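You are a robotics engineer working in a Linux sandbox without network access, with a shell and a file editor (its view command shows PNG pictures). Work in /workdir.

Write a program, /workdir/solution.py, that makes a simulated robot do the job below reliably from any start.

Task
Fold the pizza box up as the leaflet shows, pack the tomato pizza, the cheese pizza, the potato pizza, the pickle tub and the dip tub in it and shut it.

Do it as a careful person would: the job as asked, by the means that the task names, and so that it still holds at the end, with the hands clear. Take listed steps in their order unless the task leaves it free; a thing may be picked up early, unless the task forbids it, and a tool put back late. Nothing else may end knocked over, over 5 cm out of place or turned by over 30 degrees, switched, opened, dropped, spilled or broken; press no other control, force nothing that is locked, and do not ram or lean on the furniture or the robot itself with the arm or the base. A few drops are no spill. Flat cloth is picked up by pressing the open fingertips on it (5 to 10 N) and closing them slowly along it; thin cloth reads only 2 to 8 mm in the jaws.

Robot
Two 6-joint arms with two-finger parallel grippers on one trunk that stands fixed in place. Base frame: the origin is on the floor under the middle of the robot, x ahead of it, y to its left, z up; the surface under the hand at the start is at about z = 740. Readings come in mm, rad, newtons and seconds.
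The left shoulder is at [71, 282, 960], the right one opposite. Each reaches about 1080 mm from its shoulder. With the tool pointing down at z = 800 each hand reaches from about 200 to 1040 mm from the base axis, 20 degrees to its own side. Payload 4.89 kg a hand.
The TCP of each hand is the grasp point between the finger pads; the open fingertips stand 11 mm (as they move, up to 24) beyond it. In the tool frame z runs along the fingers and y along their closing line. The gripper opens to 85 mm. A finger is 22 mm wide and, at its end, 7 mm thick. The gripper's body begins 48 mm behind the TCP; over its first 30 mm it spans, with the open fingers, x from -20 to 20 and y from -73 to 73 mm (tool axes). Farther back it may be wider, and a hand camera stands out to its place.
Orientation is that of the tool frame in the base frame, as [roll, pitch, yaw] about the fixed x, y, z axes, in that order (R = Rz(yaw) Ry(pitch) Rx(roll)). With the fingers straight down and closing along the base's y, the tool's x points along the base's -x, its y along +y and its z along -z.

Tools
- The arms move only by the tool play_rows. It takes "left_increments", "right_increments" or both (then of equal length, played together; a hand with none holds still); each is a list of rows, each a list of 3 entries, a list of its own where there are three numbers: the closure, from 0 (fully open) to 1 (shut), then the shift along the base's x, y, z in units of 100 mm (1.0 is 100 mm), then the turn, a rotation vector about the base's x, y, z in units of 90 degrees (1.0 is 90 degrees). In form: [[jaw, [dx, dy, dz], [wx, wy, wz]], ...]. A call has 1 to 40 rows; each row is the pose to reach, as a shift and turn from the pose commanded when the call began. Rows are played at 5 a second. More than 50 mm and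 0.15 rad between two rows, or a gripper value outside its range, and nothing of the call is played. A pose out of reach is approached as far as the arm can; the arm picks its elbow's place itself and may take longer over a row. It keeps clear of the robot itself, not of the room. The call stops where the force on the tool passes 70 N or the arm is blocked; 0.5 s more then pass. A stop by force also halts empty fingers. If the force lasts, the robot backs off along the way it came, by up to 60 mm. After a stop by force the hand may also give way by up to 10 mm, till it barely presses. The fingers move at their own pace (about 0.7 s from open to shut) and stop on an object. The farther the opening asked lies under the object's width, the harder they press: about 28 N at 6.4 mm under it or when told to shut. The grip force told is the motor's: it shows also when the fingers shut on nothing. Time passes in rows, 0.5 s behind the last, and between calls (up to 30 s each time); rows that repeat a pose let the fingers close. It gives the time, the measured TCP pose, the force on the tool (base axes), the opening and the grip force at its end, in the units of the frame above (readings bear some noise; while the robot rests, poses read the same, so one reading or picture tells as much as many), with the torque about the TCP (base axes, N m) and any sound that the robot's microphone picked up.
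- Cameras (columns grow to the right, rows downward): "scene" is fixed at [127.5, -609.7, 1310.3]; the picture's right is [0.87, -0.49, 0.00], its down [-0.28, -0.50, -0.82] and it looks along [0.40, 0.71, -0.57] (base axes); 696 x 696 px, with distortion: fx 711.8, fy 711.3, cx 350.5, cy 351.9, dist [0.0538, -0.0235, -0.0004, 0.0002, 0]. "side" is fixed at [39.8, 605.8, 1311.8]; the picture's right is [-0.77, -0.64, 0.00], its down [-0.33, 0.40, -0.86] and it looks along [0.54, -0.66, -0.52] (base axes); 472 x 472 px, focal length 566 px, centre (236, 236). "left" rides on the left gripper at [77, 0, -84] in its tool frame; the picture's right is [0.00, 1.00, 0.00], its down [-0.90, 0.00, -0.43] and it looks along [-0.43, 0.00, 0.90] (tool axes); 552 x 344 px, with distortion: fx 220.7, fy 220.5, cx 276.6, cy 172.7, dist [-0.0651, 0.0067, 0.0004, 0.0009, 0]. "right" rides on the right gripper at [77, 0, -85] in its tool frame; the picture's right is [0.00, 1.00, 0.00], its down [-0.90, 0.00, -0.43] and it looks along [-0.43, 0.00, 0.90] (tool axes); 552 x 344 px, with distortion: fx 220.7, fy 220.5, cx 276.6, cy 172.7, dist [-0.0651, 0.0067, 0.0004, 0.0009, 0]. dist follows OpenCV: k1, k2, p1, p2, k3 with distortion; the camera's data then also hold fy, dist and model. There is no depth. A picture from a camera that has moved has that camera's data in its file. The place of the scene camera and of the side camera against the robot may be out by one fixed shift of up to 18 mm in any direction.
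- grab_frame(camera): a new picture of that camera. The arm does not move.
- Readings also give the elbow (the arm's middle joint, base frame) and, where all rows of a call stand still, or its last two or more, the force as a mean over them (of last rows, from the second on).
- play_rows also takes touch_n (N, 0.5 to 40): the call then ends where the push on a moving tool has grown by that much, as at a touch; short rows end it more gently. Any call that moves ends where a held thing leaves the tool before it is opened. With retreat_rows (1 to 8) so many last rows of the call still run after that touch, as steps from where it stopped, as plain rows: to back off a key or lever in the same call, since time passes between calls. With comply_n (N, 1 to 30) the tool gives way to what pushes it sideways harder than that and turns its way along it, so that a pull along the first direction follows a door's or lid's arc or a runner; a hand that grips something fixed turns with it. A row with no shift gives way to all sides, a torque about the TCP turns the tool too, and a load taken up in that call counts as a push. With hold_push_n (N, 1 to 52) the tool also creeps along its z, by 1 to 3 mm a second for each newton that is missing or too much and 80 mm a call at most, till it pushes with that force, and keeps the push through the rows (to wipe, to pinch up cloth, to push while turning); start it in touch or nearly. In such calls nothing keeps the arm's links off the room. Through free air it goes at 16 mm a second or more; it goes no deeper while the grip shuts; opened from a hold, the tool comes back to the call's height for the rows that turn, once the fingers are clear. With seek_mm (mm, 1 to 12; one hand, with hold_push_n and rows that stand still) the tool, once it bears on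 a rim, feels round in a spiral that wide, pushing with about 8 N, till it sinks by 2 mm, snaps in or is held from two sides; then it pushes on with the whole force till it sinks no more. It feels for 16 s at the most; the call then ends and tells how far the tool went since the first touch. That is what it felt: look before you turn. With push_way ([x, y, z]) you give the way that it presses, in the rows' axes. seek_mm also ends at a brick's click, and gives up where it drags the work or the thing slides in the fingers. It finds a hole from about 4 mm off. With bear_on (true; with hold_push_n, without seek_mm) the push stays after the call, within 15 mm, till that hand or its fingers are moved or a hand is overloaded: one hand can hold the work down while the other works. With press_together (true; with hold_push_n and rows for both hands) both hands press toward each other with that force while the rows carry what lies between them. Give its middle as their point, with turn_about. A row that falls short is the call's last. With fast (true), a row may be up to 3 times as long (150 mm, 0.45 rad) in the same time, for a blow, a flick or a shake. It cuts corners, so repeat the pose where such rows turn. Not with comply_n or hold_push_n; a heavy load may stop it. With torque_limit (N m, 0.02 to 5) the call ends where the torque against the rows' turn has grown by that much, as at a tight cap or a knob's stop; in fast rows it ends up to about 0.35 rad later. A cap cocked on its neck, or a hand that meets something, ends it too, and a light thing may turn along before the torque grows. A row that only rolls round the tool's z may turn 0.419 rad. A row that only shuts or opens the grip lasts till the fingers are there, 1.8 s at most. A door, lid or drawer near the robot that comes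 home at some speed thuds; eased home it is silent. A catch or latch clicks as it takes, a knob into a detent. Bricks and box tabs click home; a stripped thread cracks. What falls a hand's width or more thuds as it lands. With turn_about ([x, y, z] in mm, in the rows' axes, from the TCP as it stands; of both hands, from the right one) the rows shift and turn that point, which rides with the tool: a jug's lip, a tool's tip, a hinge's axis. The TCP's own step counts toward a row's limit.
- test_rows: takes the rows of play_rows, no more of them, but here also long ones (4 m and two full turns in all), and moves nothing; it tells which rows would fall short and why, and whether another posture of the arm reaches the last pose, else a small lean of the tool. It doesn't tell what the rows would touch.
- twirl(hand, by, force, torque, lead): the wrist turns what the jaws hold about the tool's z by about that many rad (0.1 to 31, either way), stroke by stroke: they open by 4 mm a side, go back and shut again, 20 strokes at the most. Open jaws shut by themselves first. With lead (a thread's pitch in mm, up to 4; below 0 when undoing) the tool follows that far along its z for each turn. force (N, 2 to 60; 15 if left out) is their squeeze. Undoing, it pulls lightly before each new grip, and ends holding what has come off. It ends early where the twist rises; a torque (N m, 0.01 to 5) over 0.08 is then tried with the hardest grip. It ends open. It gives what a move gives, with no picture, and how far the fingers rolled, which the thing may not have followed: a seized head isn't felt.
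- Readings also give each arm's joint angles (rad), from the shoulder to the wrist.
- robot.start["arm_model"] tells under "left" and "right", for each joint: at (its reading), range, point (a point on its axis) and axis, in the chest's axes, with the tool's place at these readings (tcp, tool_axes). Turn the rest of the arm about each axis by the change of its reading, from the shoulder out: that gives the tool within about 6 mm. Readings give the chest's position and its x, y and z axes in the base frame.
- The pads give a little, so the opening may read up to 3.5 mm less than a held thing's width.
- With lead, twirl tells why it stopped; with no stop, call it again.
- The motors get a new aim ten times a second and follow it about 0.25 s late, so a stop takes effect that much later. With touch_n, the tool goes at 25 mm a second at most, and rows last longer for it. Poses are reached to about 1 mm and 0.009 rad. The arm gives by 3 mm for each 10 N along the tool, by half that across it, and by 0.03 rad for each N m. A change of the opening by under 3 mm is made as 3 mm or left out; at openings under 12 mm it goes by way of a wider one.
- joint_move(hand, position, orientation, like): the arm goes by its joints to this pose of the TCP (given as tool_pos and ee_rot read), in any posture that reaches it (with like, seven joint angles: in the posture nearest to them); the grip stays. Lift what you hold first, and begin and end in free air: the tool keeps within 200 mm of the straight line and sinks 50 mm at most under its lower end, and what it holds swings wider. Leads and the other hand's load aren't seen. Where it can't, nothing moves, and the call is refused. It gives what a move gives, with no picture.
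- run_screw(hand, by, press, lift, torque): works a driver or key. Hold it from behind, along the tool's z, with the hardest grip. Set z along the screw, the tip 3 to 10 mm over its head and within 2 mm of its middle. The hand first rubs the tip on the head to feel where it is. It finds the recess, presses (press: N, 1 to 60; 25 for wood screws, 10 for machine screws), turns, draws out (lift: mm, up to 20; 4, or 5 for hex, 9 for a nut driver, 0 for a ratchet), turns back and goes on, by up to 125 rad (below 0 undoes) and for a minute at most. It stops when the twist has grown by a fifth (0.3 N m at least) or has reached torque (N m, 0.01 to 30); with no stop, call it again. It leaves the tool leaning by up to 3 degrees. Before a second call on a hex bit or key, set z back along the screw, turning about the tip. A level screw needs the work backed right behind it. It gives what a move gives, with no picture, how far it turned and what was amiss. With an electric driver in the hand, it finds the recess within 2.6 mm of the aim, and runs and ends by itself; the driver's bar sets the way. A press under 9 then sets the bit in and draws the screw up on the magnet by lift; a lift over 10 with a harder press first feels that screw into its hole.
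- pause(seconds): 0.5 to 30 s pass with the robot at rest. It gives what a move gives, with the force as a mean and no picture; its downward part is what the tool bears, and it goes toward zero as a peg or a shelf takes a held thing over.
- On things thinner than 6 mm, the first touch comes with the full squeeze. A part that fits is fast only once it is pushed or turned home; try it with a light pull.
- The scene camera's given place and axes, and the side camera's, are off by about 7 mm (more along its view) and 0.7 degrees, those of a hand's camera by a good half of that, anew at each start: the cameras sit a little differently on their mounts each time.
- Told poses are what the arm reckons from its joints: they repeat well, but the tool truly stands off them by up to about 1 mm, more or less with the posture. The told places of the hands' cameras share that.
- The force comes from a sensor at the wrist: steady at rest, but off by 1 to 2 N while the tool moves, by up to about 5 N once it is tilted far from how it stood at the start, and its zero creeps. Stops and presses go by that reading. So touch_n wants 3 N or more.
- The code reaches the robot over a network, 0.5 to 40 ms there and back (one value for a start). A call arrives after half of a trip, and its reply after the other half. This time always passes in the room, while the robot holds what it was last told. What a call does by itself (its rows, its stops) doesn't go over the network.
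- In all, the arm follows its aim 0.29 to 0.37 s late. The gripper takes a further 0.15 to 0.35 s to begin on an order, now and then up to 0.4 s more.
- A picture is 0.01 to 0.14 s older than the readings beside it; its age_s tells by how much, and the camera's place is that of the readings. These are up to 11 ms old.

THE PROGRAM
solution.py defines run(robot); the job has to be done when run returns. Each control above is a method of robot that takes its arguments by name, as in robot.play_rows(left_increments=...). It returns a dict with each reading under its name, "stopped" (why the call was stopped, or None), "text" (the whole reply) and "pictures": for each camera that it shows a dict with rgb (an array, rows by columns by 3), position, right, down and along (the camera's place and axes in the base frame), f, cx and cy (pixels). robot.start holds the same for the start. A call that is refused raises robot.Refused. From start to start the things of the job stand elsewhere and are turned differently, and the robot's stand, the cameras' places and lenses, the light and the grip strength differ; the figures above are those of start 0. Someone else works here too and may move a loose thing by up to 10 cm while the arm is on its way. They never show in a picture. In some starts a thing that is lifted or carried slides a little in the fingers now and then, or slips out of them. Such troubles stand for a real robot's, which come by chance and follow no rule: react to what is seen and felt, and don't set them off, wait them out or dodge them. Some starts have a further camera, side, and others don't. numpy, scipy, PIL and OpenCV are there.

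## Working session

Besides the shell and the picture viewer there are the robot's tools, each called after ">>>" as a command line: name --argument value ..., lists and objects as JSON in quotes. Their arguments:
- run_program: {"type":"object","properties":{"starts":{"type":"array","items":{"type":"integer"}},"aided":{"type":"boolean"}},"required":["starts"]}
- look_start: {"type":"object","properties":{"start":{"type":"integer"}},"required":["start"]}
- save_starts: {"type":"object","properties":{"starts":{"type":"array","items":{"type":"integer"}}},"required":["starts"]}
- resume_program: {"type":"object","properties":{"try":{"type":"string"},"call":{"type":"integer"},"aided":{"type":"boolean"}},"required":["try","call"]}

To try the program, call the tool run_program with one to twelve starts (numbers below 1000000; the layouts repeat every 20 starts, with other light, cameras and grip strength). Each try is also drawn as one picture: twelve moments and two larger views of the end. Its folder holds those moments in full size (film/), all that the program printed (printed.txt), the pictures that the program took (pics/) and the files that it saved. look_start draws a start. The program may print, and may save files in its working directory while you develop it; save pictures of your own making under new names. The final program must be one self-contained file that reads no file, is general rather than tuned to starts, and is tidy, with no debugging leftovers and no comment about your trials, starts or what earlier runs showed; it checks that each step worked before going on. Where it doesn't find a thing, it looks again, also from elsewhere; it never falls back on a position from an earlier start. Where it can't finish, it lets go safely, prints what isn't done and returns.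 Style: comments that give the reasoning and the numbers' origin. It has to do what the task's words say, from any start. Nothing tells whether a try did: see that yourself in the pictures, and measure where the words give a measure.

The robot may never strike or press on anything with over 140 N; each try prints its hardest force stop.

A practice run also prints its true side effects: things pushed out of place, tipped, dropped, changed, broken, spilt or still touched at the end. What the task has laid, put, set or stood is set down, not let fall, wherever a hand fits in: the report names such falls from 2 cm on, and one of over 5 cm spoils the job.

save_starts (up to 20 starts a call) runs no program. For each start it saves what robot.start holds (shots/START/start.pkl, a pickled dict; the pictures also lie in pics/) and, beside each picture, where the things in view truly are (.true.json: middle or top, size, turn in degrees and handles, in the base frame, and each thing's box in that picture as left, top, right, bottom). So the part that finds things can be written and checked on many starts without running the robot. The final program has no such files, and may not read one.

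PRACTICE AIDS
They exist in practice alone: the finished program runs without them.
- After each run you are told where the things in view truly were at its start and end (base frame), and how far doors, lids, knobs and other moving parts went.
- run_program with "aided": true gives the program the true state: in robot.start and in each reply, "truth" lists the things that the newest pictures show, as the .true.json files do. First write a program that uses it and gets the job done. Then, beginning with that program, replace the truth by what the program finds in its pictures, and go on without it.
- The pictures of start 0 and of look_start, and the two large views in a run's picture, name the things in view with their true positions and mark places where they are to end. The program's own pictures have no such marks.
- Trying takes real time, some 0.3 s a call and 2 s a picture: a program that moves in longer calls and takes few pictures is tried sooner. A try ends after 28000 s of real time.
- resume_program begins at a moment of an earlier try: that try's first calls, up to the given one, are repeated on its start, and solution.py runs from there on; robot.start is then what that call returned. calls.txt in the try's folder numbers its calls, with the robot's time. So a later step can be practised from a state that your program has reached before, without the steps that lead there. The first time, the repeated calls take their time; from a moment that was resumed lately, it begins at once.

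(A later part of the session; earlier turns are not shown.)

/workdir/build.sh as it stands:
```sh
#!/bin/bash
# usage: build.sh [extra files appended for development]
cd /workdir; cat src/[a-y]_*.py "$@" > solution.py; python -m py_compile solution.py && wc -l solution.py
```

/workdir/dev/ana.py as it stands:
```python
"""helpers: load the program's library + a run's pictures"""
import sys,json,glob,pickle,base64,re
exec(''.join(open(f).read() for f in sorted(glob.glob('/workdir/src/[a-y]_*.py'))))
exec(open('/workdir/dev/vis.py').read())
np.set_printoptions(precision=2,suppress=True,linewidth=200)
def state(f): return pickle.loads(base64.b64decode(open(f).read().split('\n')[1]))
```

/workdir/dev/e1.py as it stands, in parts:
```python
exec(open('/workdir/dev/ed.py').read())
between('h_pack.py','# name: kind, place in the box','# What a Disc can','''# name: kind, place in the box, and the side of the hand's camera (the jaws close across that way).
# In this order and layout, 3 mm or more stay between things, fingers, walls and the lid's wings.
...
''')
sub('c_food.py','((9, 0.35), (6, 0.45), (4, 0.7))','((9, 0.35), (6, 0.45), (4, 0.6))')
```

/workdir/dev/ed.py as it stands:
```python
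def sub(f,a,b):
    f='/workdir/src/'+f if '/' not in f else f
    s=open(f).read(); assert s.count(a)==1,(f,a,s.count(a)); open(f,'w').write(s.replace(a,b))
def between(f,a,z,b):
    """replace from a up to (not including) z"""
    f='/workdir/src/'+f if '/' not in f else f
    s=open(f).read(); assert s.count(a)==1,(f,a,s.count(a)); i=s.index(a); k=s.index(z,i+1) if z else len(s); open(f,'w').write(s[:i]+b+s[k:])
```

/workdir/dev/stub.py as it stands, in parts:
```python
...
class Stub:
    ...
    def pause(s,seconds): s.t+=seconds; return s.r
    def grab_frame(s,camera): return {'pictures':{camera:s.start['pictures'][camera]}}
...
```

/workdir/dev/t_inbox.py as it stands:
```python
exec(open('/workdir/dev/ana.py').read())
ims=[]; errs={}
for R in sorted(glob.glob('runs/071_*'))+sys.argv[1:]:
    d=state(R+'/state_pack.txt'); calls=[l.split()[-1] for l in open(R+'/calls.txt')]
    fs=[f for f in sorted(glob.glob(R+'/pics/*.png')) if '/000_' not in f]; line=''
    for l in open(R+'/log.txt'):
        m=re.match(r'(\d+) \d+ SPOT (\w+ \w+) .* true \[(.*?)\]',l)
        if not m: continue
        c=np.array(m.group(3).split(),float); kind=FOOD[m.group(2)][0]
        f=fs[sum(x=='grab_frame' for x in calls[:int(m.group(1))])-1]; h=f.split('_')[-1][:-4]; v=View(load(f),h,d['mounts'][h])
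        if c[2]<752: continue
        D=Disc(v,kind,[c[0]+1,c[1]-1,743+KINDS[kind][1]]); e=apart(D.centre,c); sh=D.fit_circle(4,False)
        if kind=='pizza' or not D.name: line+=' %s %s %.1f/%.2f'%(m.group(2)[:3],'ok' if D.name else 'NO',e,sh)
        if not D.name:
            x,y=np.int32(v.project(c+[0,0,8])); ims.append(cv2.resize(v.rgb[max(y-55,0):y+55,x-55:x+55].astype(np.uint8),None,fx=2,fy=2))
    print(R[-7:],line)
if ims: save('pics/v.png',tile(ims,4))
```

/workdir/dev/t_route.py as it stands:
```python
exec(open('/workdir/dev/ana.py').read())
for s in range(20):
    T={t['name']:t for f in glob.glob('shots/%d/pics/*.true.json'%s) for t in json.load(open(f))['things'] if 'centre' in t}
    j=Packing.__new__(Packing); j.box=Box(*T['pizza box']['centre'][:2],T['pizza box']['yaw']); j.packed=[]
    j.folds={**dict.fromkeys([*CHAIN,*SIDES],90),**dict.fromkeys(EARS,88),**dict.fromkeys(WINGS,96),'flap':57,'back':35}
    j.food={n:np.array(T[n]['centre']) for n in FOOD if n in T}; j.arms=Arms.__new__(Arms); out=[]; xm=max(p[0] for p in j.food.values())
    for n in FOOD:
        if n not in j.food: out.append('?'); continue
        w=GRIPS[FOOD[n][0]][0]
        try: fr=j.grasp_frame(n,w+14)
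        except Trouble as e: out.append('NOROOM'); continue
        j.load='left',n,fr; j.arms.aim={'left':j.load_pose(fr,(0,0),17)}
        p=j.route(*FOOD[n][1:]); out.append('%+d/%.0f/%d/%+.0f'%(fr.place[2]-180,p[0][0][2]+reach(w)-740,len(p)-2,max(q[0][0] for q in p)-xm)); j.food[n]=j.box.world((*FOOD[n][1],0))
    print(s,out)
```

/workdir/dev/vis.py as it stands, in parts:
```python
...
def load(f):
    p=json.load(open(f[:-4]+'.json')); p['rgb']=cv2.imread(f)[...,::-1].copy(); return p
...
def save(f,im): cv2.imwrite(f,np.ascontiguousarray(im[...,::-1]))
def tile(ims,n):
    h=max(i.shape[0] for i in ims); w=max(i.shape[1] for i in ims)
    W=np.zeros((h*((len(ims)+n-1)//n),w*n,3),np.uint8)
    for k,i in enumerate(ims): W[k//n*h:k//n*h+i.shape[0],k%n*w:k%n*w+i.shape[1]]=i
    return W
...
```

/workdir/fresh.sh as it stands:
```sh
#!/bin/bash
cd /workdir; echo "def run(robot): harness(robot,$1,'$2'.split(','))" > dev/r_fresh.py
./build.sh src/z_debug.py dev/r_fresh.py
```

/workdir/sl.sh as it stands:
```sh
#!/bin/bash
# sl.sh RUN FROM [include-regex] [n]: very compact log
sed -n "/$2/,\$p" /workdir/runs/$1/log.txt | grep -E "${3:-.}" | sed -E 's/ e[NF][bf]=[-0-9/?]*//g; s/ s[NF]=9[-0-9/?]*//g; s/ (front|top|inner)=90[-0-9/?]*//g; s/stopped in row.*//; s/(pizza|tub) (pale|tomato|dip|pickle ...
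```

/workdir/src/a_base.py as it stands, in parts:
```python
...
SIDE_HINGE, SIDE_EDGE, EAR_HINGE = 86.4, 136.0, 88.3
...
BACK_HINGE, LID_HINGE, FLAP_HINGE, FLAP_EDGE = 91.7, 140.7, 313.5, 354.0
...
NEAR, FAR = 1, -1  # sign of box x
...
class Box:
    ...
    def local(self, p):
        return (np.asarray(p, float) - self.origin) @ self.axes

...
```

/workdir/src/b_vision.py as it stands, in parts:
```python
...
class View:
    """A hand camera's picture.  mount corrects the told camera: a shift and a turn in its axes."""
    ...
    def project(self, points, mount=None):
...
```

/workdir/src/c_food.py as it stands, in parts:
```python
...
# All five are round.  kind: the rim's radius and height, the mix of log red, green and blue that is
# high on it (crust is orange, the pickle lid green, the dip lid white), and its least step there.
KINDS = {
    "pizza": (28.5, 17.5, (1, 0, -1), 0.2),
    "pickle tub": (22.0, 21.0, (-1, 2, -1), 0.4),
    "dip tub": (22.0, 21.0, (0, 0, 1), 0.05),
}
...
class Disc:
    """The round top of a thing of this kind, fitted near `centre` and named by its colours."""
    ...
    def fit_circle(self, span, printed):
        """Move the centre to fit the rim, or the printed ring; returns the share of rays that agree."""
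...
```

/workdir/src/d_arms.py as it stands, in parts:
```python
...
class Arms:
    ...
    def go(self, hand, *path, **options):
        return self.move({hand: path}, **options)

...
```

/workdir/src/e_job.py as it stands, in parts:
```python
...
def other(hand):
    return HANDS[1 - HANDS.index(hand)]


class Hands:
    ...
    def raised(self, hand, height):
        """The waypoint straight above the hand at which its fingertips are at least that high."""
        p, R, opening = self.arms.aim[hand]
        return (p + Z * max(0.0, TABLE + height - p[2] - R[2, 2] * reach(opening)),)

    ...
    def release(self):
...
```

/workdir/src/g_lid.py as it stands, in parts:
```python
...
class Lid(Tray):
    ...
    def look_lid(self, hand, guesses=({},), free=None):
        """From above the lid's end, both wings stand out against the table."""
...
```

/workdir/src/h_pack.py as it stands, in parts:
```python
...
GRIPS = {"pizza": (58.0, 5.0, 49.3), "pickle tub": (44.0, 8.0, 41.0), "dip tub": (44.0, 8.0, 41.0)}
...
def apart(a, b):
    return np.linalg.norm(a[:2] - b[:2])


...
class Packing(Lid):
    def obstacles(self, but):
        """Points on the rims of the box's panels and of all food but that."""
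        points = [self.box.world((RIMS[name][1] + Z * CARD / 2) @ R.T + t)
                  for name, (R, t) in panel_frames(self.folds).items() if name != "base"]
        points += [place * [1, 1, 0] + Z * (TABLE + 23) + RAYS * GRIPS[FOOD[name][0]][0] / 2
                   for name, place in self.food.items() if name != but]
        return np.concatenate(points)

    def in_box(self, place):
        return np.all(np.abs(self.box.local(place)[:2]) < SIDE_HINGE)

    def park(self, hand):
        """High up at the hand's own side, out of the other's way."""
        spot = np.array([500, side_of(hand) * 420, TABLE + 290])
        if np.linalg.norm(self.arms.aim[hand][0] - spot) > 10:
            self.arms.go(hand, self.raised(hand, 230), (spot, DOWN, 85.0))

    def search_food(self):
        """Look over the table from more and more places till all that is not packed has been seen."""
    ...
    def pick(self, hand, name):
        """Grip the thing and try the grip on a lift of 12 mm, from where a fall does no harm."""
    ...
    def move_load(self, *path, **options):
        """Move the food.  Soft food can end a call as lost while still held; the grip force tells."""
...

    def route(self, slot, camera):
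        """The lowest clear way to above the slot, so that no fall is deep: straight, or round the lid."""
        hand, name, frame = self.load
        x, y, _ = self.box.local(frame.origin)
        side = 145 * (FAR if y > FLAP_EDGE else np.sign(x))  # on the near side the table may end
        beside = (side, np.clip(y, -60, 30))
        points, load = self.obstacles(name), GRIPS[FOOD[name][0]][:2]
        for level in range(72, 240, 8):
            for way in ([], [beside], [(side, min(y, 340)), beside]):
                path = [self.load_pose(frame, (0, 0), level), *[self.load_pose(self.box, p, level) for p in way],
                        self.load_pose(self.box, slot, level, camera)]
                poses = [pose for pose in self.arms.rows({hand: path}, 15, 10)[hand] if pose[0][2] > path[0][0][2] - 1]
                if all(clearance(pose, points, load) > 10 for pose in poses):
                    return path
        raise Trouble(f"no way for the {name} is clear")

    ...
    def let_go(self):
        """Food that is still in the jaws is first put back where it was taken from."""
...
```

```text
truly, at the start (base frame, mm): pizza box middle [501.0, 154.0, 741.0], turned 171.0 degrees; tomato pizza middle [749.0, 274.0, 750.0], turned -130.0 degrees; pizza box inside top [501.0, 153.0, 743.0], turned 171.0 degrees; cheese pizza middle [762.0, -55.0, 750.0], turned -179.0 degrees; potato pizza middle [711.0, 175.0, 750.0], turned -134.0 degrees; pickle tub middle [723.0, 94.0, 750.0], turned 0.0 degrees; dip tub middle [668.0, -258.0, 750.0], turned 6.0 degrees; pizza box left lid wing middle [565.0, -89.0, 741.0], turned to 0.0 degrees (shut 90.0, open 0.0); pizza box lid flap middle [448.0, -175.0, 741.0], turned to 0.0 degrees (shut 90.0, open 0.0); pizza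 box lid middle [465.0, -70.0, 741.0], turned to 0.0 degrees (shut 90.0, open 0.0); pizza box inner wall middle [529.0, 324.0, 741.0], turned to 0.0 degrees (shut 90.0, open 0.0); pizza box wall top middle [524.0, 297.0, 741.0], turned to 0.0 degrees (shut 90.0, open 0.0); pizza box front wall middle [520.0, 269.0, 741.0], turned to -0.0 degrees (shut 90.0, open 0.0); pizza box left front ear middle [630.0, 253.0, 741.0], turned to -0.0 degrees (shut 90.0, open 0.0); small croquette middle [520.0, -365.0, 759.0], turned -90.0 degrees; pizza box left back ear middle [593.0, 22.0, 741.0], turned to 0.0 degrees (shut 90.0, open 0.0)
truly, at the end (base frame, mm): pizza box middle [503.0, 157.0, 741.0], turned 173.0 degrees; tomato pizza middle [459.0, 158.0, 753.0], turned -137.0 degrees; pizza box inside top [503.0, 155.0, 743.0], turned 173.0 degrees; cheese pizza middle [496.0, 110.0, 753.0], turned 81.0 degrees; potato pizza middle [546.0, 150.0, 753.0], turned -141.0 degrees; pickle tub middle [475.0, 212.0, 753.0], turned -97.0 degrees; dip tub middle [541.0, 204.0, 753.0], turned -90.0 degrees; pizza box wall top middle [515.0, 244.0, 791.0], turned to 87.1 degrees (shut 90.0, open 0.0); pizza box front wall middle [515.0, 248.0, 766.0], turned to 89.4 degrees (shut 90.0, open 0.0); pizza box back wall middle [491.0, 65.0, 766.0], turned to 87.4 degrees (shut 90.0, open 0.0); pizza box lid flap middle [513.0, 236.0, 770.0], turned to 86.9 degrees (shut 90.0, open 0.0); pizza box inner wall middle [514.0, 241.0, 767.0], turned to 92.1 degrees (shut 90.0, open 0.0); pizza box right front ear middle [458.0, 252.0, 766.0], turned to 89.6 degrees (shut 90.0, open 0.0); pizza box left front ear middle [571.0, 237.0, 766.0], turned to 89.6 degrees (shut 90.0, open 0.0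); pizza box right back ear middle [433.0, 77.0, 766.0], turned to 89.4 degrees (shut 90.0, open 0.0); pizza box left back ear middle [550.0, 61.0, 766.0], turned to 89.4 degrees (shut 90.0, open 0.0)
truly, parts that move: pizza box left lid wing turns from 90 (shut) to 0 (open) degrees: 0 at the start, 0 to 168.5 on the way, 90.2 at the end; pizza box lid flap turns from 90 (shut) to 0 (open) degrees: 0 at the start, -1.6 to 98.4 on the way, 86.9 at the end; pizza box lid turns from 90 (shut) to 0 (open) degrees: 0 at the start, -1.5 to 92.7 on the way, 92.7 at the end; pizza box inner wall turns from 90 (shut) to 0 (open) degrees: 0 at the start, 0 to 108.7 on the way, 92.1 at the end; pizza box wall top turns from 90 (shut) to 0 (open) degrees: 0 at the start, 0 to 97.8 on the way, 87.1 at the end; pizza box front wall turns from 90 (shut) to 0 (open) degrees: -0 at the start, -0.1 to 90.6 on the way, 89.4 at the end; pizza box left front ear turns from 90 (shut) to 0 (open) degrees: -0 at the start, -68.2 to 92.4 on the way, 89.6 at the end; pizza box left back ear turns from 90 (shut) to 0 (open) degrees: 0 at the start, -68.2 to 90 on the way, 89.4 at the end
While trying to pack the tomato pizza: the tomato pizza is not seen in its place.
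ALL DONE 355 calls

start 90: the program ran to its end; ended at 648 s after 356 calls; force stops 0; side effects: none; picture: runs/072_start90/film.png
truly, at the start (base frame, mm): pizza box middle [441.0, 62.0, 741.0], turned 163.0 degrees; tomato pizza middle [674.0, 168.0, 750.0], turned 161.0 degrees; pizza box inside top [441.0, 60.0, 743.0], turned 163.0 degrees; cheese pizza middle [676.0, 74.0, 750.0], turned -86.0 degrees; potato pizza middle [710.0, -73.0, 750.0], turned 166.0 degrees; pickle tub middle [763.0, 280.0, 750.0], turned -35.0 degrees; dip tub middle [590.0, -176.0, 750.0], turned -28.0 degrees; cheese potato price card middle [782.0, 518.0, 781.0], turned -90.0 degrees; card holder middle [781.0, 633.0, 811.0], turned -90.0 degrees; potato rack middle [602.0, 575.0, 765.0], turned -90.0 degrees; round tub lid middle [669.0, -470.0, 745.0], turned -90.0 degrees; pizza box left lid wing middle [470.0, -188.0, 741.0], turned to 0.0 degrees (shut 90.0, open 0.0); small croquette middle [470.0, -365.0, 759.0], turned -90.0 degrees; pizza box left back ear middle [513.0, -81.0, 741.0], turned to 0.0 degrees (shut 90.0, open 0.0); leaflet middle [866.0, 9.0, 873.0], turned -91.0 degrees; sauce tub middle [582.0, -470.0, 755.0], turned -90.0 degrees
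truly, at the end (base frame, mm): pizza box middle [442.0, 62.0, 741.0], turned 175.0 degrees; tomato pizza middle [399.0, 64.0, 753.0], turned 160.0 degrees; pizza box inside top [442.0, 61.0, 743.0], turned 175.0 degrees; cheese pizza middle [438.0, 15.0, 753.0], turned 179.0 degrees; potato pizza middle [483.0, 57.0, 753.0], turned 162.0 degrees; dip tub middle [480.0, 113.0, 753.0], turned -122.0 degrees; pizza box wall top middle [450.0, 151.0, 791.0], turned to 86.7 degrees (shut 90.0, open 0.0); pizza box front wall middle [450.0, 154.0, 766.0], turned to 89.4 degrees (shut 90.0, open 0.0); pizza box back wall middle [434.0, -30.0, 766.0], turned to 87.4 degrees (shut 90.0, open 0.0); pizza box lid flap middle [449.0, 142.0, 770.0], turned to 86.9 degrees (shut 90.0, open 0.0); pizza box inner wall middle [450.0, 147.0, 767.0], turned to 92.5 degrees (shut 90.0, open 0.0); pizza box left front ear middle [507.0, 145.0, 766.0], turned to 89.6 degrees (shut 90.0, open 0.0); pizza box right back ear middle [375.0, -20.0, 766.0], turned to 89.4 degrees (shut 90.0, open 0.0); pizza box left back ear middle [493.0, -31.0, 766.0], turned to 89.4 degrees (shut 90.0, open 0.0); pizza box lid middle [442.0, 55.0, 790.0], turned to 92.8 degrees (shut 90.0, open 0.0); pizza box right lid wing middle [362.0, 66.0, 771.0], turned to 94.4 degrees (shut 90.0, open 0.0)
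truly, parts that move: pizza box left lid wing turns from 90 (shut) to 0 (open) degrees: 0 at the start, 0 to 172 on the way, 93.3 at the end; pizza box left back ear turns from 90 (shut) to 0 (open) degrees: 0 at the start, -69.2 to 90 on the way, 89.4 at the end; pizza box front wall turns from 90 (shut) to 0 (open) degrees: -0 at the start, -0.1 to 90.5 on the way, 89.4 at the end; pizza box wall top turns from 90 (shut) to 0 (open) degrees: -0 at the start, -0 to 97.4 on the way, 86.7 at the end; pizza box lid turns from 90 (shut) to 0 (open) degrees: 0 at the start, -0.2 to 92.8 on the way, 92.8 at the end; pizza box right front ear turns from 90 (shut) to 0 (open) degrees: -0 at the start, -71.5 to 90.3 on the way, 89.6 at the end; pizza box inner wall turns from 90 (shut) to 0 (open) degrees: 0 at the start, 0 to 106.8 on the way, 92.5 at the end; pizza box lid flap turns from 90 (shut) to 0 (open) degrees: 0 at the start, -1.3 to 101.2 on the way, 86.9 at the end
While trying to pack the tomato pizza: the tomato pizza slipped out.
ALL DONE 356 calls

start 91: the program ran to its end; ended at 622 s after 333 calls; force stops 0; side effects: none; picture: runs/072_start91/film.png
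truly, at the start (base frame, mm): pizza box middle [424.0, 160.0, 741.0], turned 7.0 degrees; tomato pizza middle [699.0, 132.0, 750.0], turned 115.0 degrees; pizza box inside top [423.0, 161.0, 743.0], turned 7.0 degrees; cheese pizza middle [646.0, 26.0, 750.0], turned -10.0 degrees; potato pizza middle [597.0, -68.0, 750.0], turned -82.0 degrees; pickle tub middle [720.0, 227.0, 750.0], turned 50.0 degrees; dip tub middle [650.0, -208.0, 750.0], turned -101.0 degrees; card holder middle [781.0, 633.0, 811.0], turned -90.0 degrees; cheese potato price card middle [782.0, 518.0, 781.0], turned -90.0 degrees; potato rack middle [602.0, 575.0, 765.0], turned -90.0 degrees; pizza box right lid wing middle [496.0, 401.0, 741.0], turned to 0.0 degrees (shut 90.0, open 0.0); slotted block middle [782.0, 575.0, 754.0], turned -90.0 degrees; pizza box inner wall middle [445.0, -11.0, 741.0], turned to 0.0 degrees (shut 90.0, open 0.0); pizza box right back ear middle [520.0, 288.0, 741.0], turned to 0.0 degrees (shut 90.0, open 0.0); small croquette middle [470.0, -365.0, 759.0], turned -90.0 degrees; pizza box wall top middle [441.0, 17.0, 741.0], turned to 0.0 degrees (shut 90.0, open 0.0)
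truly, at the end (base frame, mm): pizza box middle [424.0, 156.0, 741.0], turned 2.0 degrees; tomato pizza middle [379.0, 157.0, 753.0], turned 119.0 degrees; cheese pizza middle [421.0, 202.0, 753.0], turned 81.0 degrees; potato pizza middle [466.0, 161.0, 753.0], turned -79.0 degrees; dip tub middle [460.0, 107.0, 753.0], turned -9.0 degrees; pizza box wall top middle [428.0, 68.0, 791.0], turned to 87.3 degrees (shut 90.0, open 0.0); pizza box front wall middle [428.0, 64.0, 766.0], turned to 89.4 degrees (shut 90.0, open 0.0); pizza box back wall middle [420.0, 249.0, 766.0], turned to 87.5 degrees (shut 90.0, open 0.0); pizza box lid flap middle [427.0, 76.0, 769.0], turned to 86.7 degrees (shut 90.0, open 0.0); pizza box inner wall middle [428.0, 72.0, 767.0], turned to 91.9 degrees (shut 90.0, open 0.0); pizza box right front ear middle [485.0, 70.0, 766.0], turned to 89.6 degrees (shut 90.0, open 0.0); pizza box left back ear middle [361.0, 242.0, 766.0], turned to 89.4 degrees (shut 90.0, open 0.0); pizza box lid middle [424.0, 163.0, 790.0], turned to 93.0 degrees (shut 90.0, open 0.0); pizza box left lid wing middle [343.0, 157.0, 771.0], turned to 94.0 degrees (shut 90.0, open 0.0); pizza box right lid wing middle [504.0, 164.0, 771.0], turned to 95.5 degrees (shut 90.0, open 0.0); pizza box left side middle [337.0, 152.0, 766.0], turned to 89.9 degrees (shut 90.0, open 0.0)
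truly, parts that move: pizza box right lid wing turns from 90 (shut) to 0 (open) degrees: 0 at the start, -0.2 to 172 on the way, 95.5 at the end; pizza box inner wall turns from 90 (shut) to 0 (open) degrees: 0 at the start, 0 to 108.8 on the way, 91.9 at the end; pizza box right back ear turns from 90 (shut) to 0 (open) degrees: 0 at the start, -71 to 90 on the way, 89.4 at the end; pizza box wall top turns from 90 (shut) to 0 (open) degrees: 0 at the start, 0 to 97.7 on the way, 87.3 at the end; pizza box back wall turns from 90 (shut) to 0 (open) degrees: -0 at the start, -0 to 90.5 on the way, 87.5 at the end; pizza box right side turns from 90 (shut) to 0 (open) degrees: -0 at the start, -0 to 158.5 on the way, 89.9 at the end; pizza box left side turns from 90 (shut) to 0 (open) degrees: -0 at the start, -0 to 158.7 on the way, 89.9 at the end; pizza box front wall turns from 90 (shut) to 0 (open) degrees: -0 at the start, -0.1 to 90.5 on the way, 89.4 at the end
ALL DONE 333 calls
```

```bash
cd /workdir; mkdir -p dev/keep/src_072; cp src/* dev/keep/src_072/ 2>/dev/null; for s in 90 91; do grep "SPOT pickle" runs/072_start$s/log.txt | tail -1 | cut -c1-150; done; ./sl.sh 072_start85 "STEP pack" "SPOT|move_load|pick|FOUND|set_down" 60 | sed -n '12,42p'; echo; ./sl.sh 072_start90 "STEP pack" "SPOT|move_load|pick|FOUND|set_down" 24
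```

```text
312 564 SPOT pickle tub pickle tub [423.7 119. ] true [425. 119. 753.] box [ 32.8 -49.9  13. ] {'tilt': 0}
289 537 SPOT pickle tub pickle tub [395.7 102.7] true [395. 103. 753.] box [ 33.7 -51.5  13. ] {'tilt': 0}
230 459 set_down l [42 2 110] F[0 -0 -0] w65.2/0 
231 459 SPOT tomato [458 82] true [466 81 753] box [41 3 13] {'tilt': 0}
245 488 FOUND {'tom': array([464.7, 81]), 'che': array([674.2, 276]), 'pot': array([771.6, -48]), 'pic': array([742.1, 32]), 'dip': array([744.9, -144
249 500 SPOT cheese [674 277] true [676 277 750] box [-211 -131 10] {'tilt': 0}
251 501 SPOT cheese [674 277] true [676 277 750] box [-211 -131 10] {'tilt': 0}
252 502 pick l [-209 -130 35] F[-0 0 0] w72.4/0 
253 504 pick l [-210 -130 8] F[0 0 0] w72.4/0 
254 506 pick l [-210 -130 4] F[0 0 2] w50.8/2 
256 509 pick l [-209 -130 15] F[0 0 -0] w50.8/2 
257 510 move_load l [-209 -130 70] F[-0 0 -0] w50.8/2 
258 512 move_load l [-122 -55 69] F[0 -0 0] w49.2/0 lost 
270 527 FOUND {'tom': array([464.7, 81]), 'che': array([653.4, 243]), 'pot': array([772., -49]), 'pic': array([742.8, 31]), 'dip': array([744.8, -145]
274 539 SPOT cheese [653 245] true [654 244 750] box [-182 -104 10] {'tilt': 0}
276 540 SPOT cheese [653 245] true [654 244 750] box [-182 -104 10] {'tilt': 0}
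277 541 pick l [-181 -105 35] F[0 0 0] w72.4/0 
278 543 pick l [-181 -105 9] F[0 0 -0] w72.4/0 
279 545 pick l [-181 -105 4] F[0 0 2] w50.8/3 
281 548 pick l [-181 -106 15] F[0 -0 -0] w50.8/2 
282 550 move_load l [-181 -106 70] F[0 -0 -0] w50.8/2 
283 553 move_load l [-0 48 70] F[0 0 0] w50.8/3 
285 556 move_load l [-0 48 7] F[0 0 2] w50.8/2 
286 558 set_down l [-0 48 9] F[0 0 0] w65.2/0 
287 560 set_down l [-0 47 110] F[0 0 -0] w65.2/0 
288 560 SPOT cheese [518 49] true [520 48 753] box [-1 49 13] {'tilt': 0}
292 568 SPOT potato [772 -49] true [772 -50 750] box [-219 209 10] {'tilt': 0}
294 569 SPOT potato [772 -49] true [772 -50 750] box [-219 209 10] {'tilt': 0}
295 570 pick r [-219 209 36] F[0 0 -0] w72.0/0 
296 572 pick r [-219 209 8] F[0 0 -0] w72.0/0 
297 574 pick r [-219 209 3] F[-0 0 2] w50.4/2 
299 577 pick r [-219 209 15] F[0 0 -0] w50.4/2 
300 578 move_load r [-219 209 70] F[0 0 -0] w50.4/2 

214 412 FOUND {'tom': array([672.5, 166]), 'che': array([675.4, 73]), 'pot': array([710.3, -73]), 'pic': array([762.2, 280]), 'dip': array([590.1, -17
218 422 SPOT tomato [673 168] true [674 168 750] box [-192 -167 10] {'tilt': 0}
220 424 SPOT tomato [673 168] true [674 168 750] box [-192 -167 10] {'tilt': 0}
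221 424 pick l [-191 -167 35] F[-0 0 0] w72.5/0 
222 426 pick l [-190 -167 9] F[0 0 0] w72.5/0 
223 428 pick l [-191 -167 4] F[0 0 3] w51.1/3 
225 432 pick l [-191 -167 16] F[0 0 0] w53.8/2 lost 
226 433 move_load l [-191 -166 70] F[0 0 0] w49.1/0 
241 458 FOUND {'tom': array([672.1, 167]), 'che': array([675.3, 74]), 'pot': array([709.8, -73]), 'pic': array([761.5, 280]), 'dip': array([590.1, -17
245 468 SPOT tomato [673 168] true [673 168 750] box [-191 -166 10] {'tilt': 0}
247 470 SPOT tomato [673 168] true [673 168 750] box [-191 -166 10] {'tilt': 0}
248 470 pick l [-191 -166 36] F[0 0 0] w72.5/0 
249 472 pick l [-190 -166 8] F[0 0 0] w72.5/0 
250 474 pick l [-191 -166 4] F[0 0 3] w51.1/3 
252 477 pick l [-191 -167 15] F[-0 0 0] w50.7/2 
253 478 move_load l [-191 -166 69] F[0 0 -0] w50.7/2 
254 481 move_load l [43 2 70] F[-0 0 -0] w50.7/2 
256 484 move_load l [43 3 6] F[-0 0 -0] w50.7/2 
257 485 set_down l [43 3 9] F[0 0 0] w65.1/0 
258 487 set_down l [43 2 109] F[-0 0 0] w65.1/0 
259 487 SPOT tomato [395 72] true [401 71 753] box [42 2 13] {'tilt': 0}
262 491 SPOT cheese [675 74] true [676 74 750] box [-220 -77 10] {'tilt': 0}
264 492 SPOT cheese [675 74] true [676 74 750] box [-220 -77 10] {'tilt': 0}
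265 493 pick l [-219 -77 36] F[0 0 0] w72.2/0 
```

```bash
cd /workdir; sed -i "s#runs/071_\*#runs/072_*#" dev/t_inbox.py; python dev/t_inbox.py
```

```text
start80  tom ok 0.2/0.88 che ok 1.0/1.00 pot ok 1.0/1.00
start81  tom ok 1.6/0.68 che ok 1.7/0.96 pot ok 0.3/0.95
start82  tom NO 1.0/0.72 che ok 1.2/0.84 pot ok 1.8/1.00
start83  tom NO 6.8/0.00 che ok 0.4/1.00 pot ok 0.4/1.00
start84  tom ok 1.5/0.80 che ok 1.1/0.92 pot ok 0.6/1.00
start85  tom ok 2.3/0.88 che ok 1.9/0.96 pot ok 1.9/1.00
start86  tom NO 6.8/0.56 che ok 0.6/0.84 pot ok 1.0/0.96
start87  tom ok 0.7/0.79 che ok 0.7/1.00 pot ok 1.9/0.88
start88  tom ok 4.1/0.76 che ok 1.0/0.84 pot ok 0.6/1.00
start89  tom ok 2.2/0.88 che ok 2.3/0.96 pot ok 1.5/1.00
start90  tom ok 0.5/0.76 che ok 1.0/0.68 pot ok 2.6/0.96
start91  tom NO 5.6/0.54 che ok 1.5/0.88 pot ok 1.0/1.00
```

```bash
cd /workdir; cat > dev/t_in2.py <<'E'
exec(open('/workdir/dev/ana.py').read())
def cases(pat):
  for R in sorted(glob.glob(pat)):
    d=state(R+'/state_pack.txt'); calls=[l.split()[-1] for l in open(R+'/calls.txt')]
    fs=[f for f in sorted(glob.glob(R+'/pics/*.png')) if '/000_' not in f]
    for l in open(R+'/log.txt'):
        m=re.match(r'(\d+) \d+ SPOT (\w+ \w+) .* true \[(.*?)\]',l)
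        if not m: continue
        c=np.array(m.group(3).split(),float)
        f=fs[sum(x=='grab_frame' for x in calls[:int(m.group(1))])-1]; h=f.split('_')[-1][:-4]
        yield R[-2:],m.group(2),c,(lambda f=f,h=h,d=d: View(load(f),h,d['mounts'][h]))
if __name__=='__main__':
  ims=[]
  for s,n,c,mk in cases('runs/072_*'):
    if n!='tomato pizza' or c[2]<752: continue
    v=mk(); x,y=np.int32(v.project(c+[0,0,8])); im=v.rgb.astype(np.uint8).copy()
    ims.append(cv2.resize(im[max(y-55,0):y+55,x-55:x+55],(240,240)))
  save('pics/v.png',tile(ims[:12],4))
E
python dev/t_in2.py
```

```text
(no output)
```

View /workdir/pics/v.png

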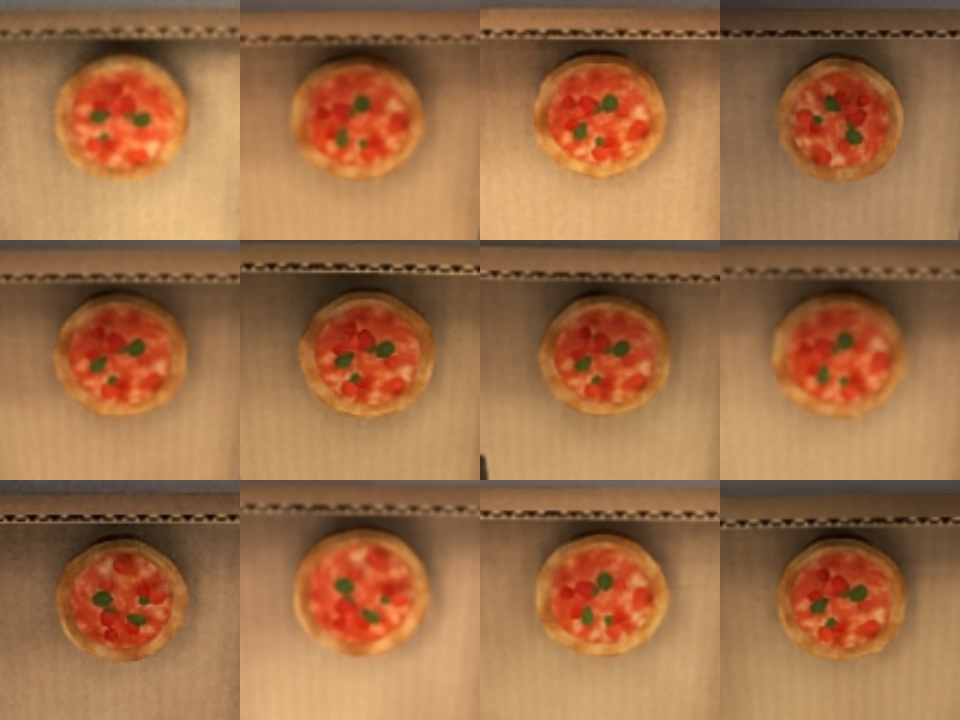

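```bash
cd /workdir; cat > dev/t_mix.py <<'E'
__name__='x'
exec(open('/workdir/dev/t_in2.py').read())
C=[(s,n,c,mk()) for s,n,c,mk in list(cases('runs/071_*'))+list(cases('runs/072_*')) if 'pizza' in n]
rng=np.random.default_rng(0); off=rng.normal(0,2,(len(C),3,2))
for mix,least in (((1,0,-1),.2),((.5,.5,-1),.15),((.3,.7,-1),.15),((.3,.7,-1),.12),((0,1,-1),.12),((0,1,-1),.08)):
    KINDS['pizza']=(28.5,17.5,mix,least); res={}
    for (s,n,c,v),o in zip(C,off):
        inb=c[2]>752
        for k in range(3):
            D=Disc(v,'pizza',[*(c[:2]+o[k]),740+3*inb+17.5]); e=apart(D.centre,c); ok=D.name is not None; sh=D.fit_circle(4,False)
            res.setdefault((n[:3],inb),[]).append((ok,e,sh))
    print(mix,least,' | '.join('%s%s ok%.2f e%.1f/%.1f sh%.2f'%(k[0],'B' if k[1] else 't',a[:,0].mean(),a[:,1].mean(),a[:,1].max(),a[:,2].min()) for k,a in ((k,np.array(a,float)) for k,a in sorted(res.items()))))
E
python dev/t_mix.py
```

```text
(1, 0, -1) 0.2 chet ok1.00 e1.2/2.7 sh0.96 | cheB ok1.00 e1.3/2.8 sh0.68 | pott ok1.00 e1.1/2.1 sh0.92 | potB ok1.00 e1.2/2.7 sh0.76 | tomt ok1.00 e1.3/7.7 sh0.96 | tomB ok0.83 e2.7/8.8 sh0.00
(0.5, 0.5, -1) 0.15 chet ok1.00 e1.2/2.8 sh0.96 | cheB ok1.00 e1.3/2.7 sh0.64 | pott ok1.00 e1.1/2.2 sh0.92 | potB ok1.00 e1.2/2.6 sh0.76 | tomt ok1.00 e1.3/7.7 sh0.96 | tomB ok1.00 e1.3/2.8 sh0.80
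(0.3, 0.7, -1) 0.15 chet ok1.00 e1.3/2.8 sh0.96 | cheB ok1.00 e1.4/2.7 sh0.68 | pott ok1.00 e1.1/2.2 sh0.92 | potB ok1.00 e1.3/2.5 sh0.72 | tomt ok1.00 e1.3/7.7 sh0.96 | tomB ok1.00 e1.3/2.9 sh0.80
(0.3, 0.7, -1) 0.12 chet ok1.00 e1.3/2.8 sh0.96 | cheB ok1.00 e1.4/2.7 sh0.68 | pott ok1.00 e1.1/2.2 sh0.92 | potB ok1.00 e1.3/2.5 sh0.76 | tomt ok1.00 e1.3/7.7 sh0.96 | tomB ok1.00 e1.3/2.9 sh0.80
(0, 1, -1) 0.12 chet ok1.00 e1.3/2.8 sh0.92 | cheB ok1.00 e1.4/2.7 sh0.68 | pott ok1.00 e1.1/2.2 sh0.92 | potB ok1.00 e1.3/2.5 sh0.76 | tomt ok1.00 e1.4/7.7 sh0.96 | tomB ok1.00 e1.3/2.5 sh0.88
(0, 1, -1) 0.08 chet ok1.00 e1.3/2.8 sh0.92 | cheB ok1.00 e1.4/2.7 sh0.68 | pott ok1.00 e1.1/2.2 sh0.92 | potB ok1.00 e1.3/2.5 sh0.76 | tomt ok1.00 e1.4/7.7 sh0.96 | tomB ok1.00 e1.3/2.5 sh0.88
```

```bash
cd /workdir; cat exp.sh resume.sh; cat > dev/e2.py <<'E'
exec(open('/workdir/dev/ed.py').read())
sub('c_food.py','"pizza": (28.5, 17.5, (1, 0, -1), 0.2),','"pizza": (28.5, 17.5, (0.3, 0.7, -1), 0.15),')
sub('c_food.py','(crust is orange,','(crust is golden,')
E
python dev/e2.py; python dev/t_name.py 071_start{18,20,31,33,35,42,57,64} 2>&1 | sed 's/np.float64//g; s/, dtype=float32//g' | cut -c1-100; head -1 runs/072_start86/state_pack.txt; grep -n "STEP" runs/072_start86/log.txt; sed -n '218,226p' runs/072_start86/calls.txt
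```

```text
#!/bin/bash
# usage: exp.sh RUNDIR STATE FILE step,step  -> experiment class Exp from FILE
cd /workdir; f=runs/$1/state_$2.txt
echo -e "FINE.update(${5:-dict()})
def run(robot): harness(robot,Exp,'$4'.split(','),'$(sed -n 2p $f)')" > dev/r_resume.py
./build.sh src/z_debug.py $3 dev/r_resume.py; echo call $(sed -n 1p $f)
#!/bin/bash
# usage: resume.sh RUNDIR STATE CLASS step,step   -> builds solution.py, prints the call number
cd /workdir; f=runs/$1/state_$2.txt
echo -e "FINE.update(${5:-dict()})
def run(robot): harness(robot,$3,'$4'.split(','),'$(sed -n 2p $f)')" > dev/r_resume.py
./build.sh src/z_debug.py dev/r_resume.py; echo call $(sed -n 1p $f)
runs/071_start18 2 6.6s {'tom': (0.6), 'che': (0.6), 'pot': (1.0), 'pic': (0.9), 'dip': (1.9)} {'che
runs/071_start20 2 5.0s {'tom': (0.2), 'che': (0.6), 'pot': (1.5), 'pic': (0.7), 'dip': (2.4)} {'che
runs/071_start31 2 4.7s {'tom': (1.1), 'che': (0.6), 'pot': (0.7), 'pic': (0.6), 'dip': (1.1)} {'che
runs/071_start33 2 5.7s {'tom': (1.8), 'che': (1.0), 'pot': (2.2), 'pic': (1.4), 'dip': (1.7)} {'che
runs/071_start35 2 6.2s {'tom': (0.2), 'che': (0.8), 'pot': (1.8), 'pic': (0.6), 'dip': (1.0)} {'che
runs/071_start42 4 11.1s {'tom': (0.7), 'che': (1.8), 'pot': (0.4), 'pic': (0.7), 'dip': (0.3)} {'ch
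runs/071_start57 4 7.9s {'tom': (0.5), 'che': (0.5), 'pot': (0.6), 'pic': (1.0), 'dip': (0.4)} {'che
runs/071_start64 2 4.2s {'tom': (1.1), 'che': (4.0), 'pot': (0.3), 'pic': (0.9), 'dip': (2.3)} {'che
207
1:0 0 STEP survey
6:12 19 STEP fold_sides
45:52 107 STEP fold_ears
74:80 170 STEP fold_front
125:130 247 STEP raise_lid
139:143 276 STEP fold_wings
185:190 378 STEP fold_flap
203:207 417 STEP pack
308:336 629 STEP shut
218 442.1 s play_rows
219 443.3 s play_rows
220 443.3 s grab_frame
221 444.5 s play_rows
222 444.5 s grab_frame
223 445.5 s play_rows
224 447.6 s play_rows
225 449.1 s play_rows
226 451.6 s pause
```

```bash
cd /workdir; cat > dev/x_drop.py <<'E'
DROPS=eval(open('/workdir/dev/drops.txt').read())
class Exp(Closing):
    def truth(s,h):
        T={}
        for c in ('left','right','scene'):
            s.robot.grab_frame(camera=c); T.update(s.spy.T)
        return T
    def drops(s):
        s.release(); s.look_lid(s.front); s.search_food()
        for name,offs,y in DROPS:
            for off in offs:
                hand='left' if s.food[name][1]>0 else 'right'
                try:
                    s.park(other(hand)); s.pick(hand,name)
                    s.move_load(*s.route((-86.4+off,y),X),step=28)
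                    s.arms.go(hand,(None,None,85.0)); s.load=None; s.arms.pause(2)
                    s.arms.go(hand,s.raised(hand,150))
                    t=s.truth(hand).get(name); c=np.array(t['centre']); print(name,off,y,'->',np.round(s.box.local(c)),'tilt',t.get('tilt'))
                    s.food[name]=c
                    if t.get('tilt',0)>5: break
                except Trouble as e: print(name,off,e); s.let_go(); break
E
echo '[("dip tub",(-16,16,-8,8),-50),("tomato pizza",(-22,22,-12,12),50),("pickle tub",(12,-12,4,-4),0)]' > dev/drops.txt
sed -i "s#^DROPS=.*#DROPS=__D__#" dev/x_drop.py
cat > drop.sh <<'E'
#!/bin/bash
cd /workdir; sed "s#__D__#$2#" dev/x_drop.py > dev/x_tmp.py; ./exp.sh $1 pack dev/x_tmp.py ${3:-drops}
E
chmod +x drop.sh; ./drop.sh 072_start86 "$(cat dev/drops.txt)"
```

```text
1800 solution.py
call 207
```

>>> resume_program --try "072_start86" --call 207 --aided true

```text
start 86: the program ran to its end; ended at 515 s after 68 calls; force stops 0; side effects: pz tomato was dropped, not set down; pz dip was dropped, not set down; tomato pizza was let fall 5 cm into its place; pickle tub was let fall 4 cm into its place; dip tub was let fall 8 cm into its place; picture: runs/073_start86/film.png
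truly, at the start (base frame, mm): pizza box middle [509.0, 21.0, 741.0], turned -170.0 degrees; tomato pizza middle [765.0, 108.0, 750.0], turned 124.0 degrees; pizza box inside top [510.0, 20.0, 743.0], turned -170.0 degrees; cheese pizza middle [728.0, -128.0, 750.0], turned 83.0 degrees; potato pizza middle [749.0, -264.0, 750.0], turned 123.0 degrees; pickle tub middle [718.0, -27.0, 750.0], turned 129.0 degrees; dip tub middle [611.0, -398.0, 750.0], turned 17.0 degrees; pizza box left front ear middle [599.0, 156.0, 741.0], turned to -0.0 degrees (shut 90.0, open 0.0); pizza box wall top middle [485.0, 163.0, 741.0], turned to -0.0 degrees (shut 90.0, open 0.0); pizza box front wall middle [490.0, 136.0, 741.0], turned to -0.0 degrees (shut 90.0, open 0.0); pizza box inner wall middle [480.0, 190.0, 741.0], turned to 0.0 degrees (shut 90.0, open 0.0); pizza box left side middle [619.0, 40.0, 741.0], turned to 0.0 degrees (shut 90.0, open 0.0); pizza box lid flap middle [565.0, -308.0, 741.0], turned to 0.0 degrees (shut 90.0, open 0.0); pizza box right lid wing middle [448.0, -223.0, 741.0], turned to 0.0 degrees (shut 90.0, open 0.0); pizza box lid middle [548.0, -203.0, 741.0], turned to 0.0 degrees (shut 90.0, open 0.0); small croquette middle [520.0, -515.0, 759.0], turned -90.0 degrees
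truly, at the end (base frame, mm): pizza box middle [508.0, 20.0, 741.0], turned -171.0 degrees; tomato pizza middle [625.0, -9.0, 766.0], turned 122.0 degrees; pizza box inside top [508.0, 18.0, 743.0], turned -171.0 degrees; cheese pizza middle [728.0, -128.0, 750.0], turned 83.0 degrees; potato pizza middle [749.0, -264.0, 750.0], turned 123.0 degrees; pickle tub middle [573.0, 33.0, 763.0], turned 110.0 degrees; dip tub middle [642.0, 93.0, 750.0], turned 91.0 degrees; pizza box left side middle [593.0, 34.0, 766.0], turned to 90.1 degrees (shut 90.0, open 0.0); pizza box wall top middle [494.0, 107.0, 791.0], turned to 87.4 degrees (shut 90.0, open 0.0); pizza box left front ear middle [550.0, 116.0, 766.0], turned to 89.6 degrees (shut 90.0, open 0.0); pizza box left back ear middle [580.0, -60.0, 766.0], turned to 85.7 degrees (shut 90.0, open 0.0); pizza box inner wall middle [494.0, 104.0, 767.0], turned to 91.7 degrees (shut 90.0, open 0.0); pizza box front wall middle [493.0, 111.0, 766.0], turned to 89.4 degrees (shut 90.0, open 0.0); pizza box back wall middle [525.0, -91.0, 755.0], turned to 32.0 degrees (shut 90.0, open 0.0); pizza box right front ear middle [437.0, 98.0, 766.0], turned to 89.6 degrees (shut 90.0, open 0.0); pizza box left lid wing middle [618.0, -161.0, 834.0], turned to 94.5 degrees (shut 90.0, open 0.0)
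truly, parts that move: pizza box left front ear turns from 90 (shut) to 0 (open) degrees: -0 at the start, -70.1 to 92.8 on the way, 89.6 at the end; pizza box wall top turns from 90 (shut) to 0 (open) degrees: -0 at the start, -0 to 97.7 on the way, 87.4 at the end; pizza box front wall turns from 90 (shut) to 0 (open) degrees: -0 at the start, -0 to 90.6 on the way, 89.4 at the end; pizza box inner wall turns from 90 (shut) to 0 (open) degrees: 0 at the start, 0 to 108.6 on the way, 91.7 at the end; pizza box left side turns from 90 (shut) to 0 (open) degrees: 0 at the start, 0 to 158.2 on the way, 90.1 at the end; pizza box lid flap turns from 90 (shut) to 0 (open) degrees: 0 at the start, -1.3 to 56.2 on the way, 56.1 at the end; pizza box right lid wing turns from 90 (shut) to 0 (open) degrees: 0 at the start, 0 to 172 on the way, 93.7 at the end; pizza box lid turns from 90 (shut) to 0 (open) degrees: 0 at the start, -1.5 to 14 on the way, 2.8 at the end
dip tub -16 -50 -> [-146.  -48.   10.] tilt 180
tomato pizza -22 50 -> [-113.   49.   26.] tilt 52
pickle tub 12 0 -> [-68.  -1.  23.] tilt 78
ALL DONE 275 calls
```

```bash
cd /workdir; ls runs/073_start86/pics/*.png | tail -8; python - <<'E'
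exec(open('/workdir/dev/ana.py').read())
fs=sorted(glob.glob('runs/073_start86/pics/*.png'))[-3:]
ims=[cv2.imread(f)[...,::-1] for f in fs]
a=[i for i in ims if i.shape[0]==344]; sc=[i for i in ims if i.shape[0]>400][0]
save('pics/v.png',np.hstack([np.vstack(a),cv2.resize(sc[100:500,200:600],(688,688))]))
E
```

```text
runs/073_start86/pics/295_left.png
runs/073_start86/pics/296_right.png
runs/073_start86/pics/297_scene.png
runs/073_start86/pics/301_right.png
runs/073_start86/pics/303_right.png
runs/073_start86/pics/314_left.png
runs/073_start86/pics/315_right.png
runs/073_start86/pics/316_scene.png
```

View /workdir/pics/v.png

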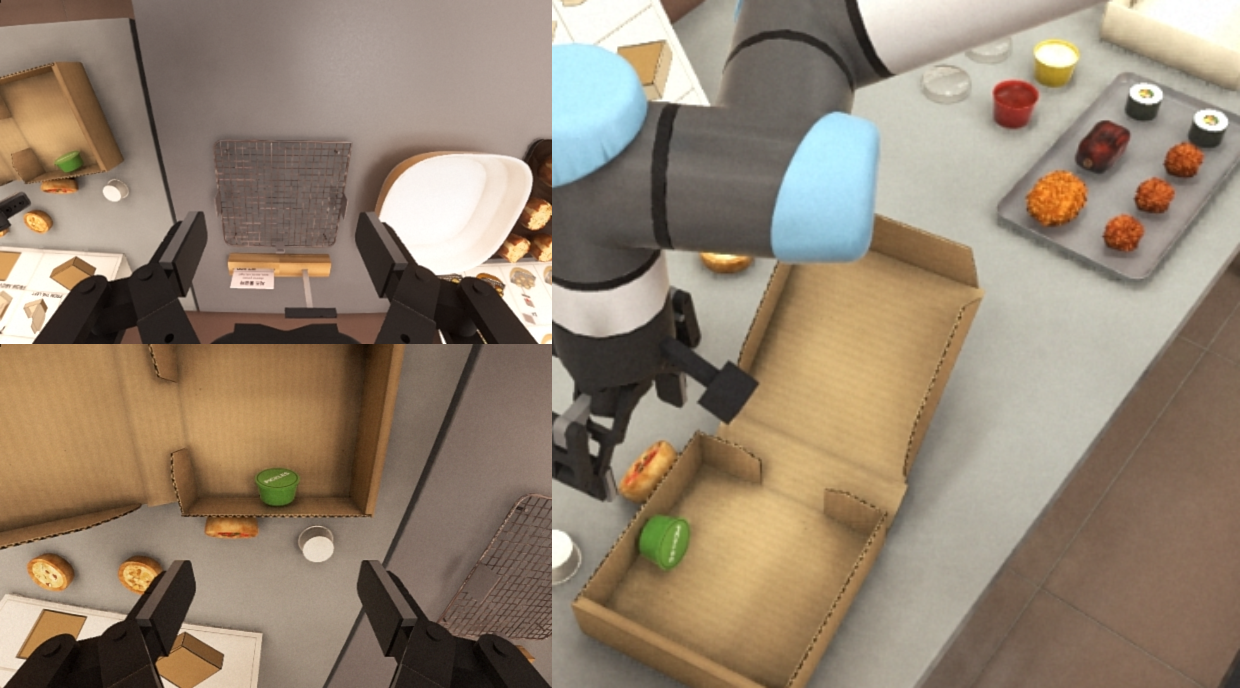

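```bash
cd /workdir; cat > dev/e3.py <<'E'
exec(open('/workdir/dev/ed.py').read())
between('h_pack.py','    def route(self','        points, load = self.obstacles(name), GRIPS','''    def route(self, slot, camera):
        """The lowest clear way to above the slot, so that no fall is deep.

        It crosses the side wall squarely, in line with the slot; if need be it first goes round the lid.
        """
        hand, name, frame = self.load
        x, y, _ = self.box.local(frame.origin)
        side = 135 * (FAR if y > FLAP_EDGE or x < SIDE_HINGE else NEAR)  # on the near side the table may end
        beside = (side, slot[1])
        ways = [[]] if self.in_box(frame.origin) else [[beside], [(side - 10, min(y, 340)), beside]]
''')
sub('h_pack.py','for way in ([], [beside], [(side, min(y, 340)), beside]):','for way in ways:')
sub('h_pack.py','[(side - 10, min(y, 340)), beside]','[(side, min(y, 340)), beside]')
sub('h_pack.py','side = 135 *','side = 145 *')
E
python dev/e3.py; sed -i "s/p\[0\]\[0\]\[2\]+reach(w)-740/p[0][0][2]-reach(w)-740/" dev/t_route.py; python dev/t_route.py | tr -d "'"; ./fresh.sh Closing survey,fold_sides,fold_ears,fold_front,raise_lid,fold_wings,fold_flap,pack,shut
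```

```text
0 [+0/72/1/-24, +0/72/1/-63, +0/72/1/-45, +0/72/1/+0, +0/72/1/-104]
1 [+0/72/1/+0, +0/72/1/-6, +0/72/1/-2, +0/72/1/-38, +0/72/1/+0]
2 [+0/72/1/-8, +0/72/1/-38, +0/72/1/+0, +0/72/1/-52, +0/88/2/-62]
3 [+0/72/1/-8, +0/72/1/+0, +0/88/1/-124, +0/72/1/-29, +0/72/1/-19]
4 [+0/72/1/-16, +0/72/1/+0, +0/72/1/-18, +0/72/1/-61, +45/72/1/-25]
5 [+0/72/1/-76, +0/72/1/-96, +0/72/1/+0, +0/72/1/-28, +30/88/1/-27]
6 [+0/72/1/+0, -30/72/1/-37, +0/88/1/-16, +0/72/1/-47, +0/88/2/-54]
7 [+0/72/1/-41, +0/72/1/-1, +0/88/1/+0, +0/72/1/-13, +0/88/2/-3]
8 [+0/72/1/-5, +0/72/1/-60, +0/72/1/-36, +0/72/1/+0, +0/72/1/-30]
9 [+0/72/1/-13, +0/72/1/+0, +0/72/1/-51, +0/72/1/-39, +0/72/1/-94]
10 [+0/72/1/-89, +0/72/1/-87, +0/72/1/-53, +0/72/1/+0, +0/72/1/-168]
11 [+0/72/1/-21, +0/72/1/-74, +0/72/1/-123, +0/72/1/+0, +0/72/1/-70]
12 [+0/72/1/+0, +0/72/1/-32, +0/72/1/-18, +0/72/1/-29, +0/72/1/-98]
13 [+0/72/1/-29, +0/72/1/+0, +0/72/1/-32, +0/72/1/-30, +0/72/1/-113]
14 [+0/72/1/-19, +0/72/1/+0, +0/72/1/-70, +0/72/1/-75, +0/72/1/-98]
15 [+0/72/1/-62, +0/72/1/-78, +0/72/1/-37, +0/72/1/-37, +0/72/1/+0]
16 [+0/72/1/-44, +0/72/1/-12, +0/72/1/-42, +0/72/1/+0, +0/72/1/-19]
17 [+0/72/1/-10, +0/72/1/+0, +0/72/1/-16, +0/72/1/-72, +0/72/1/-81]
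18 [+0/72/1/-118, +0/72/1/+0, +0/72/1/-112, +0/72/1/-102, +0/72/1/-107]
19 [+0/72/1/-64, +0/72/1/+0, +0/72/1/-2, +0/72/1/-51, +30/88/1/-58]
1782 solution.py
```

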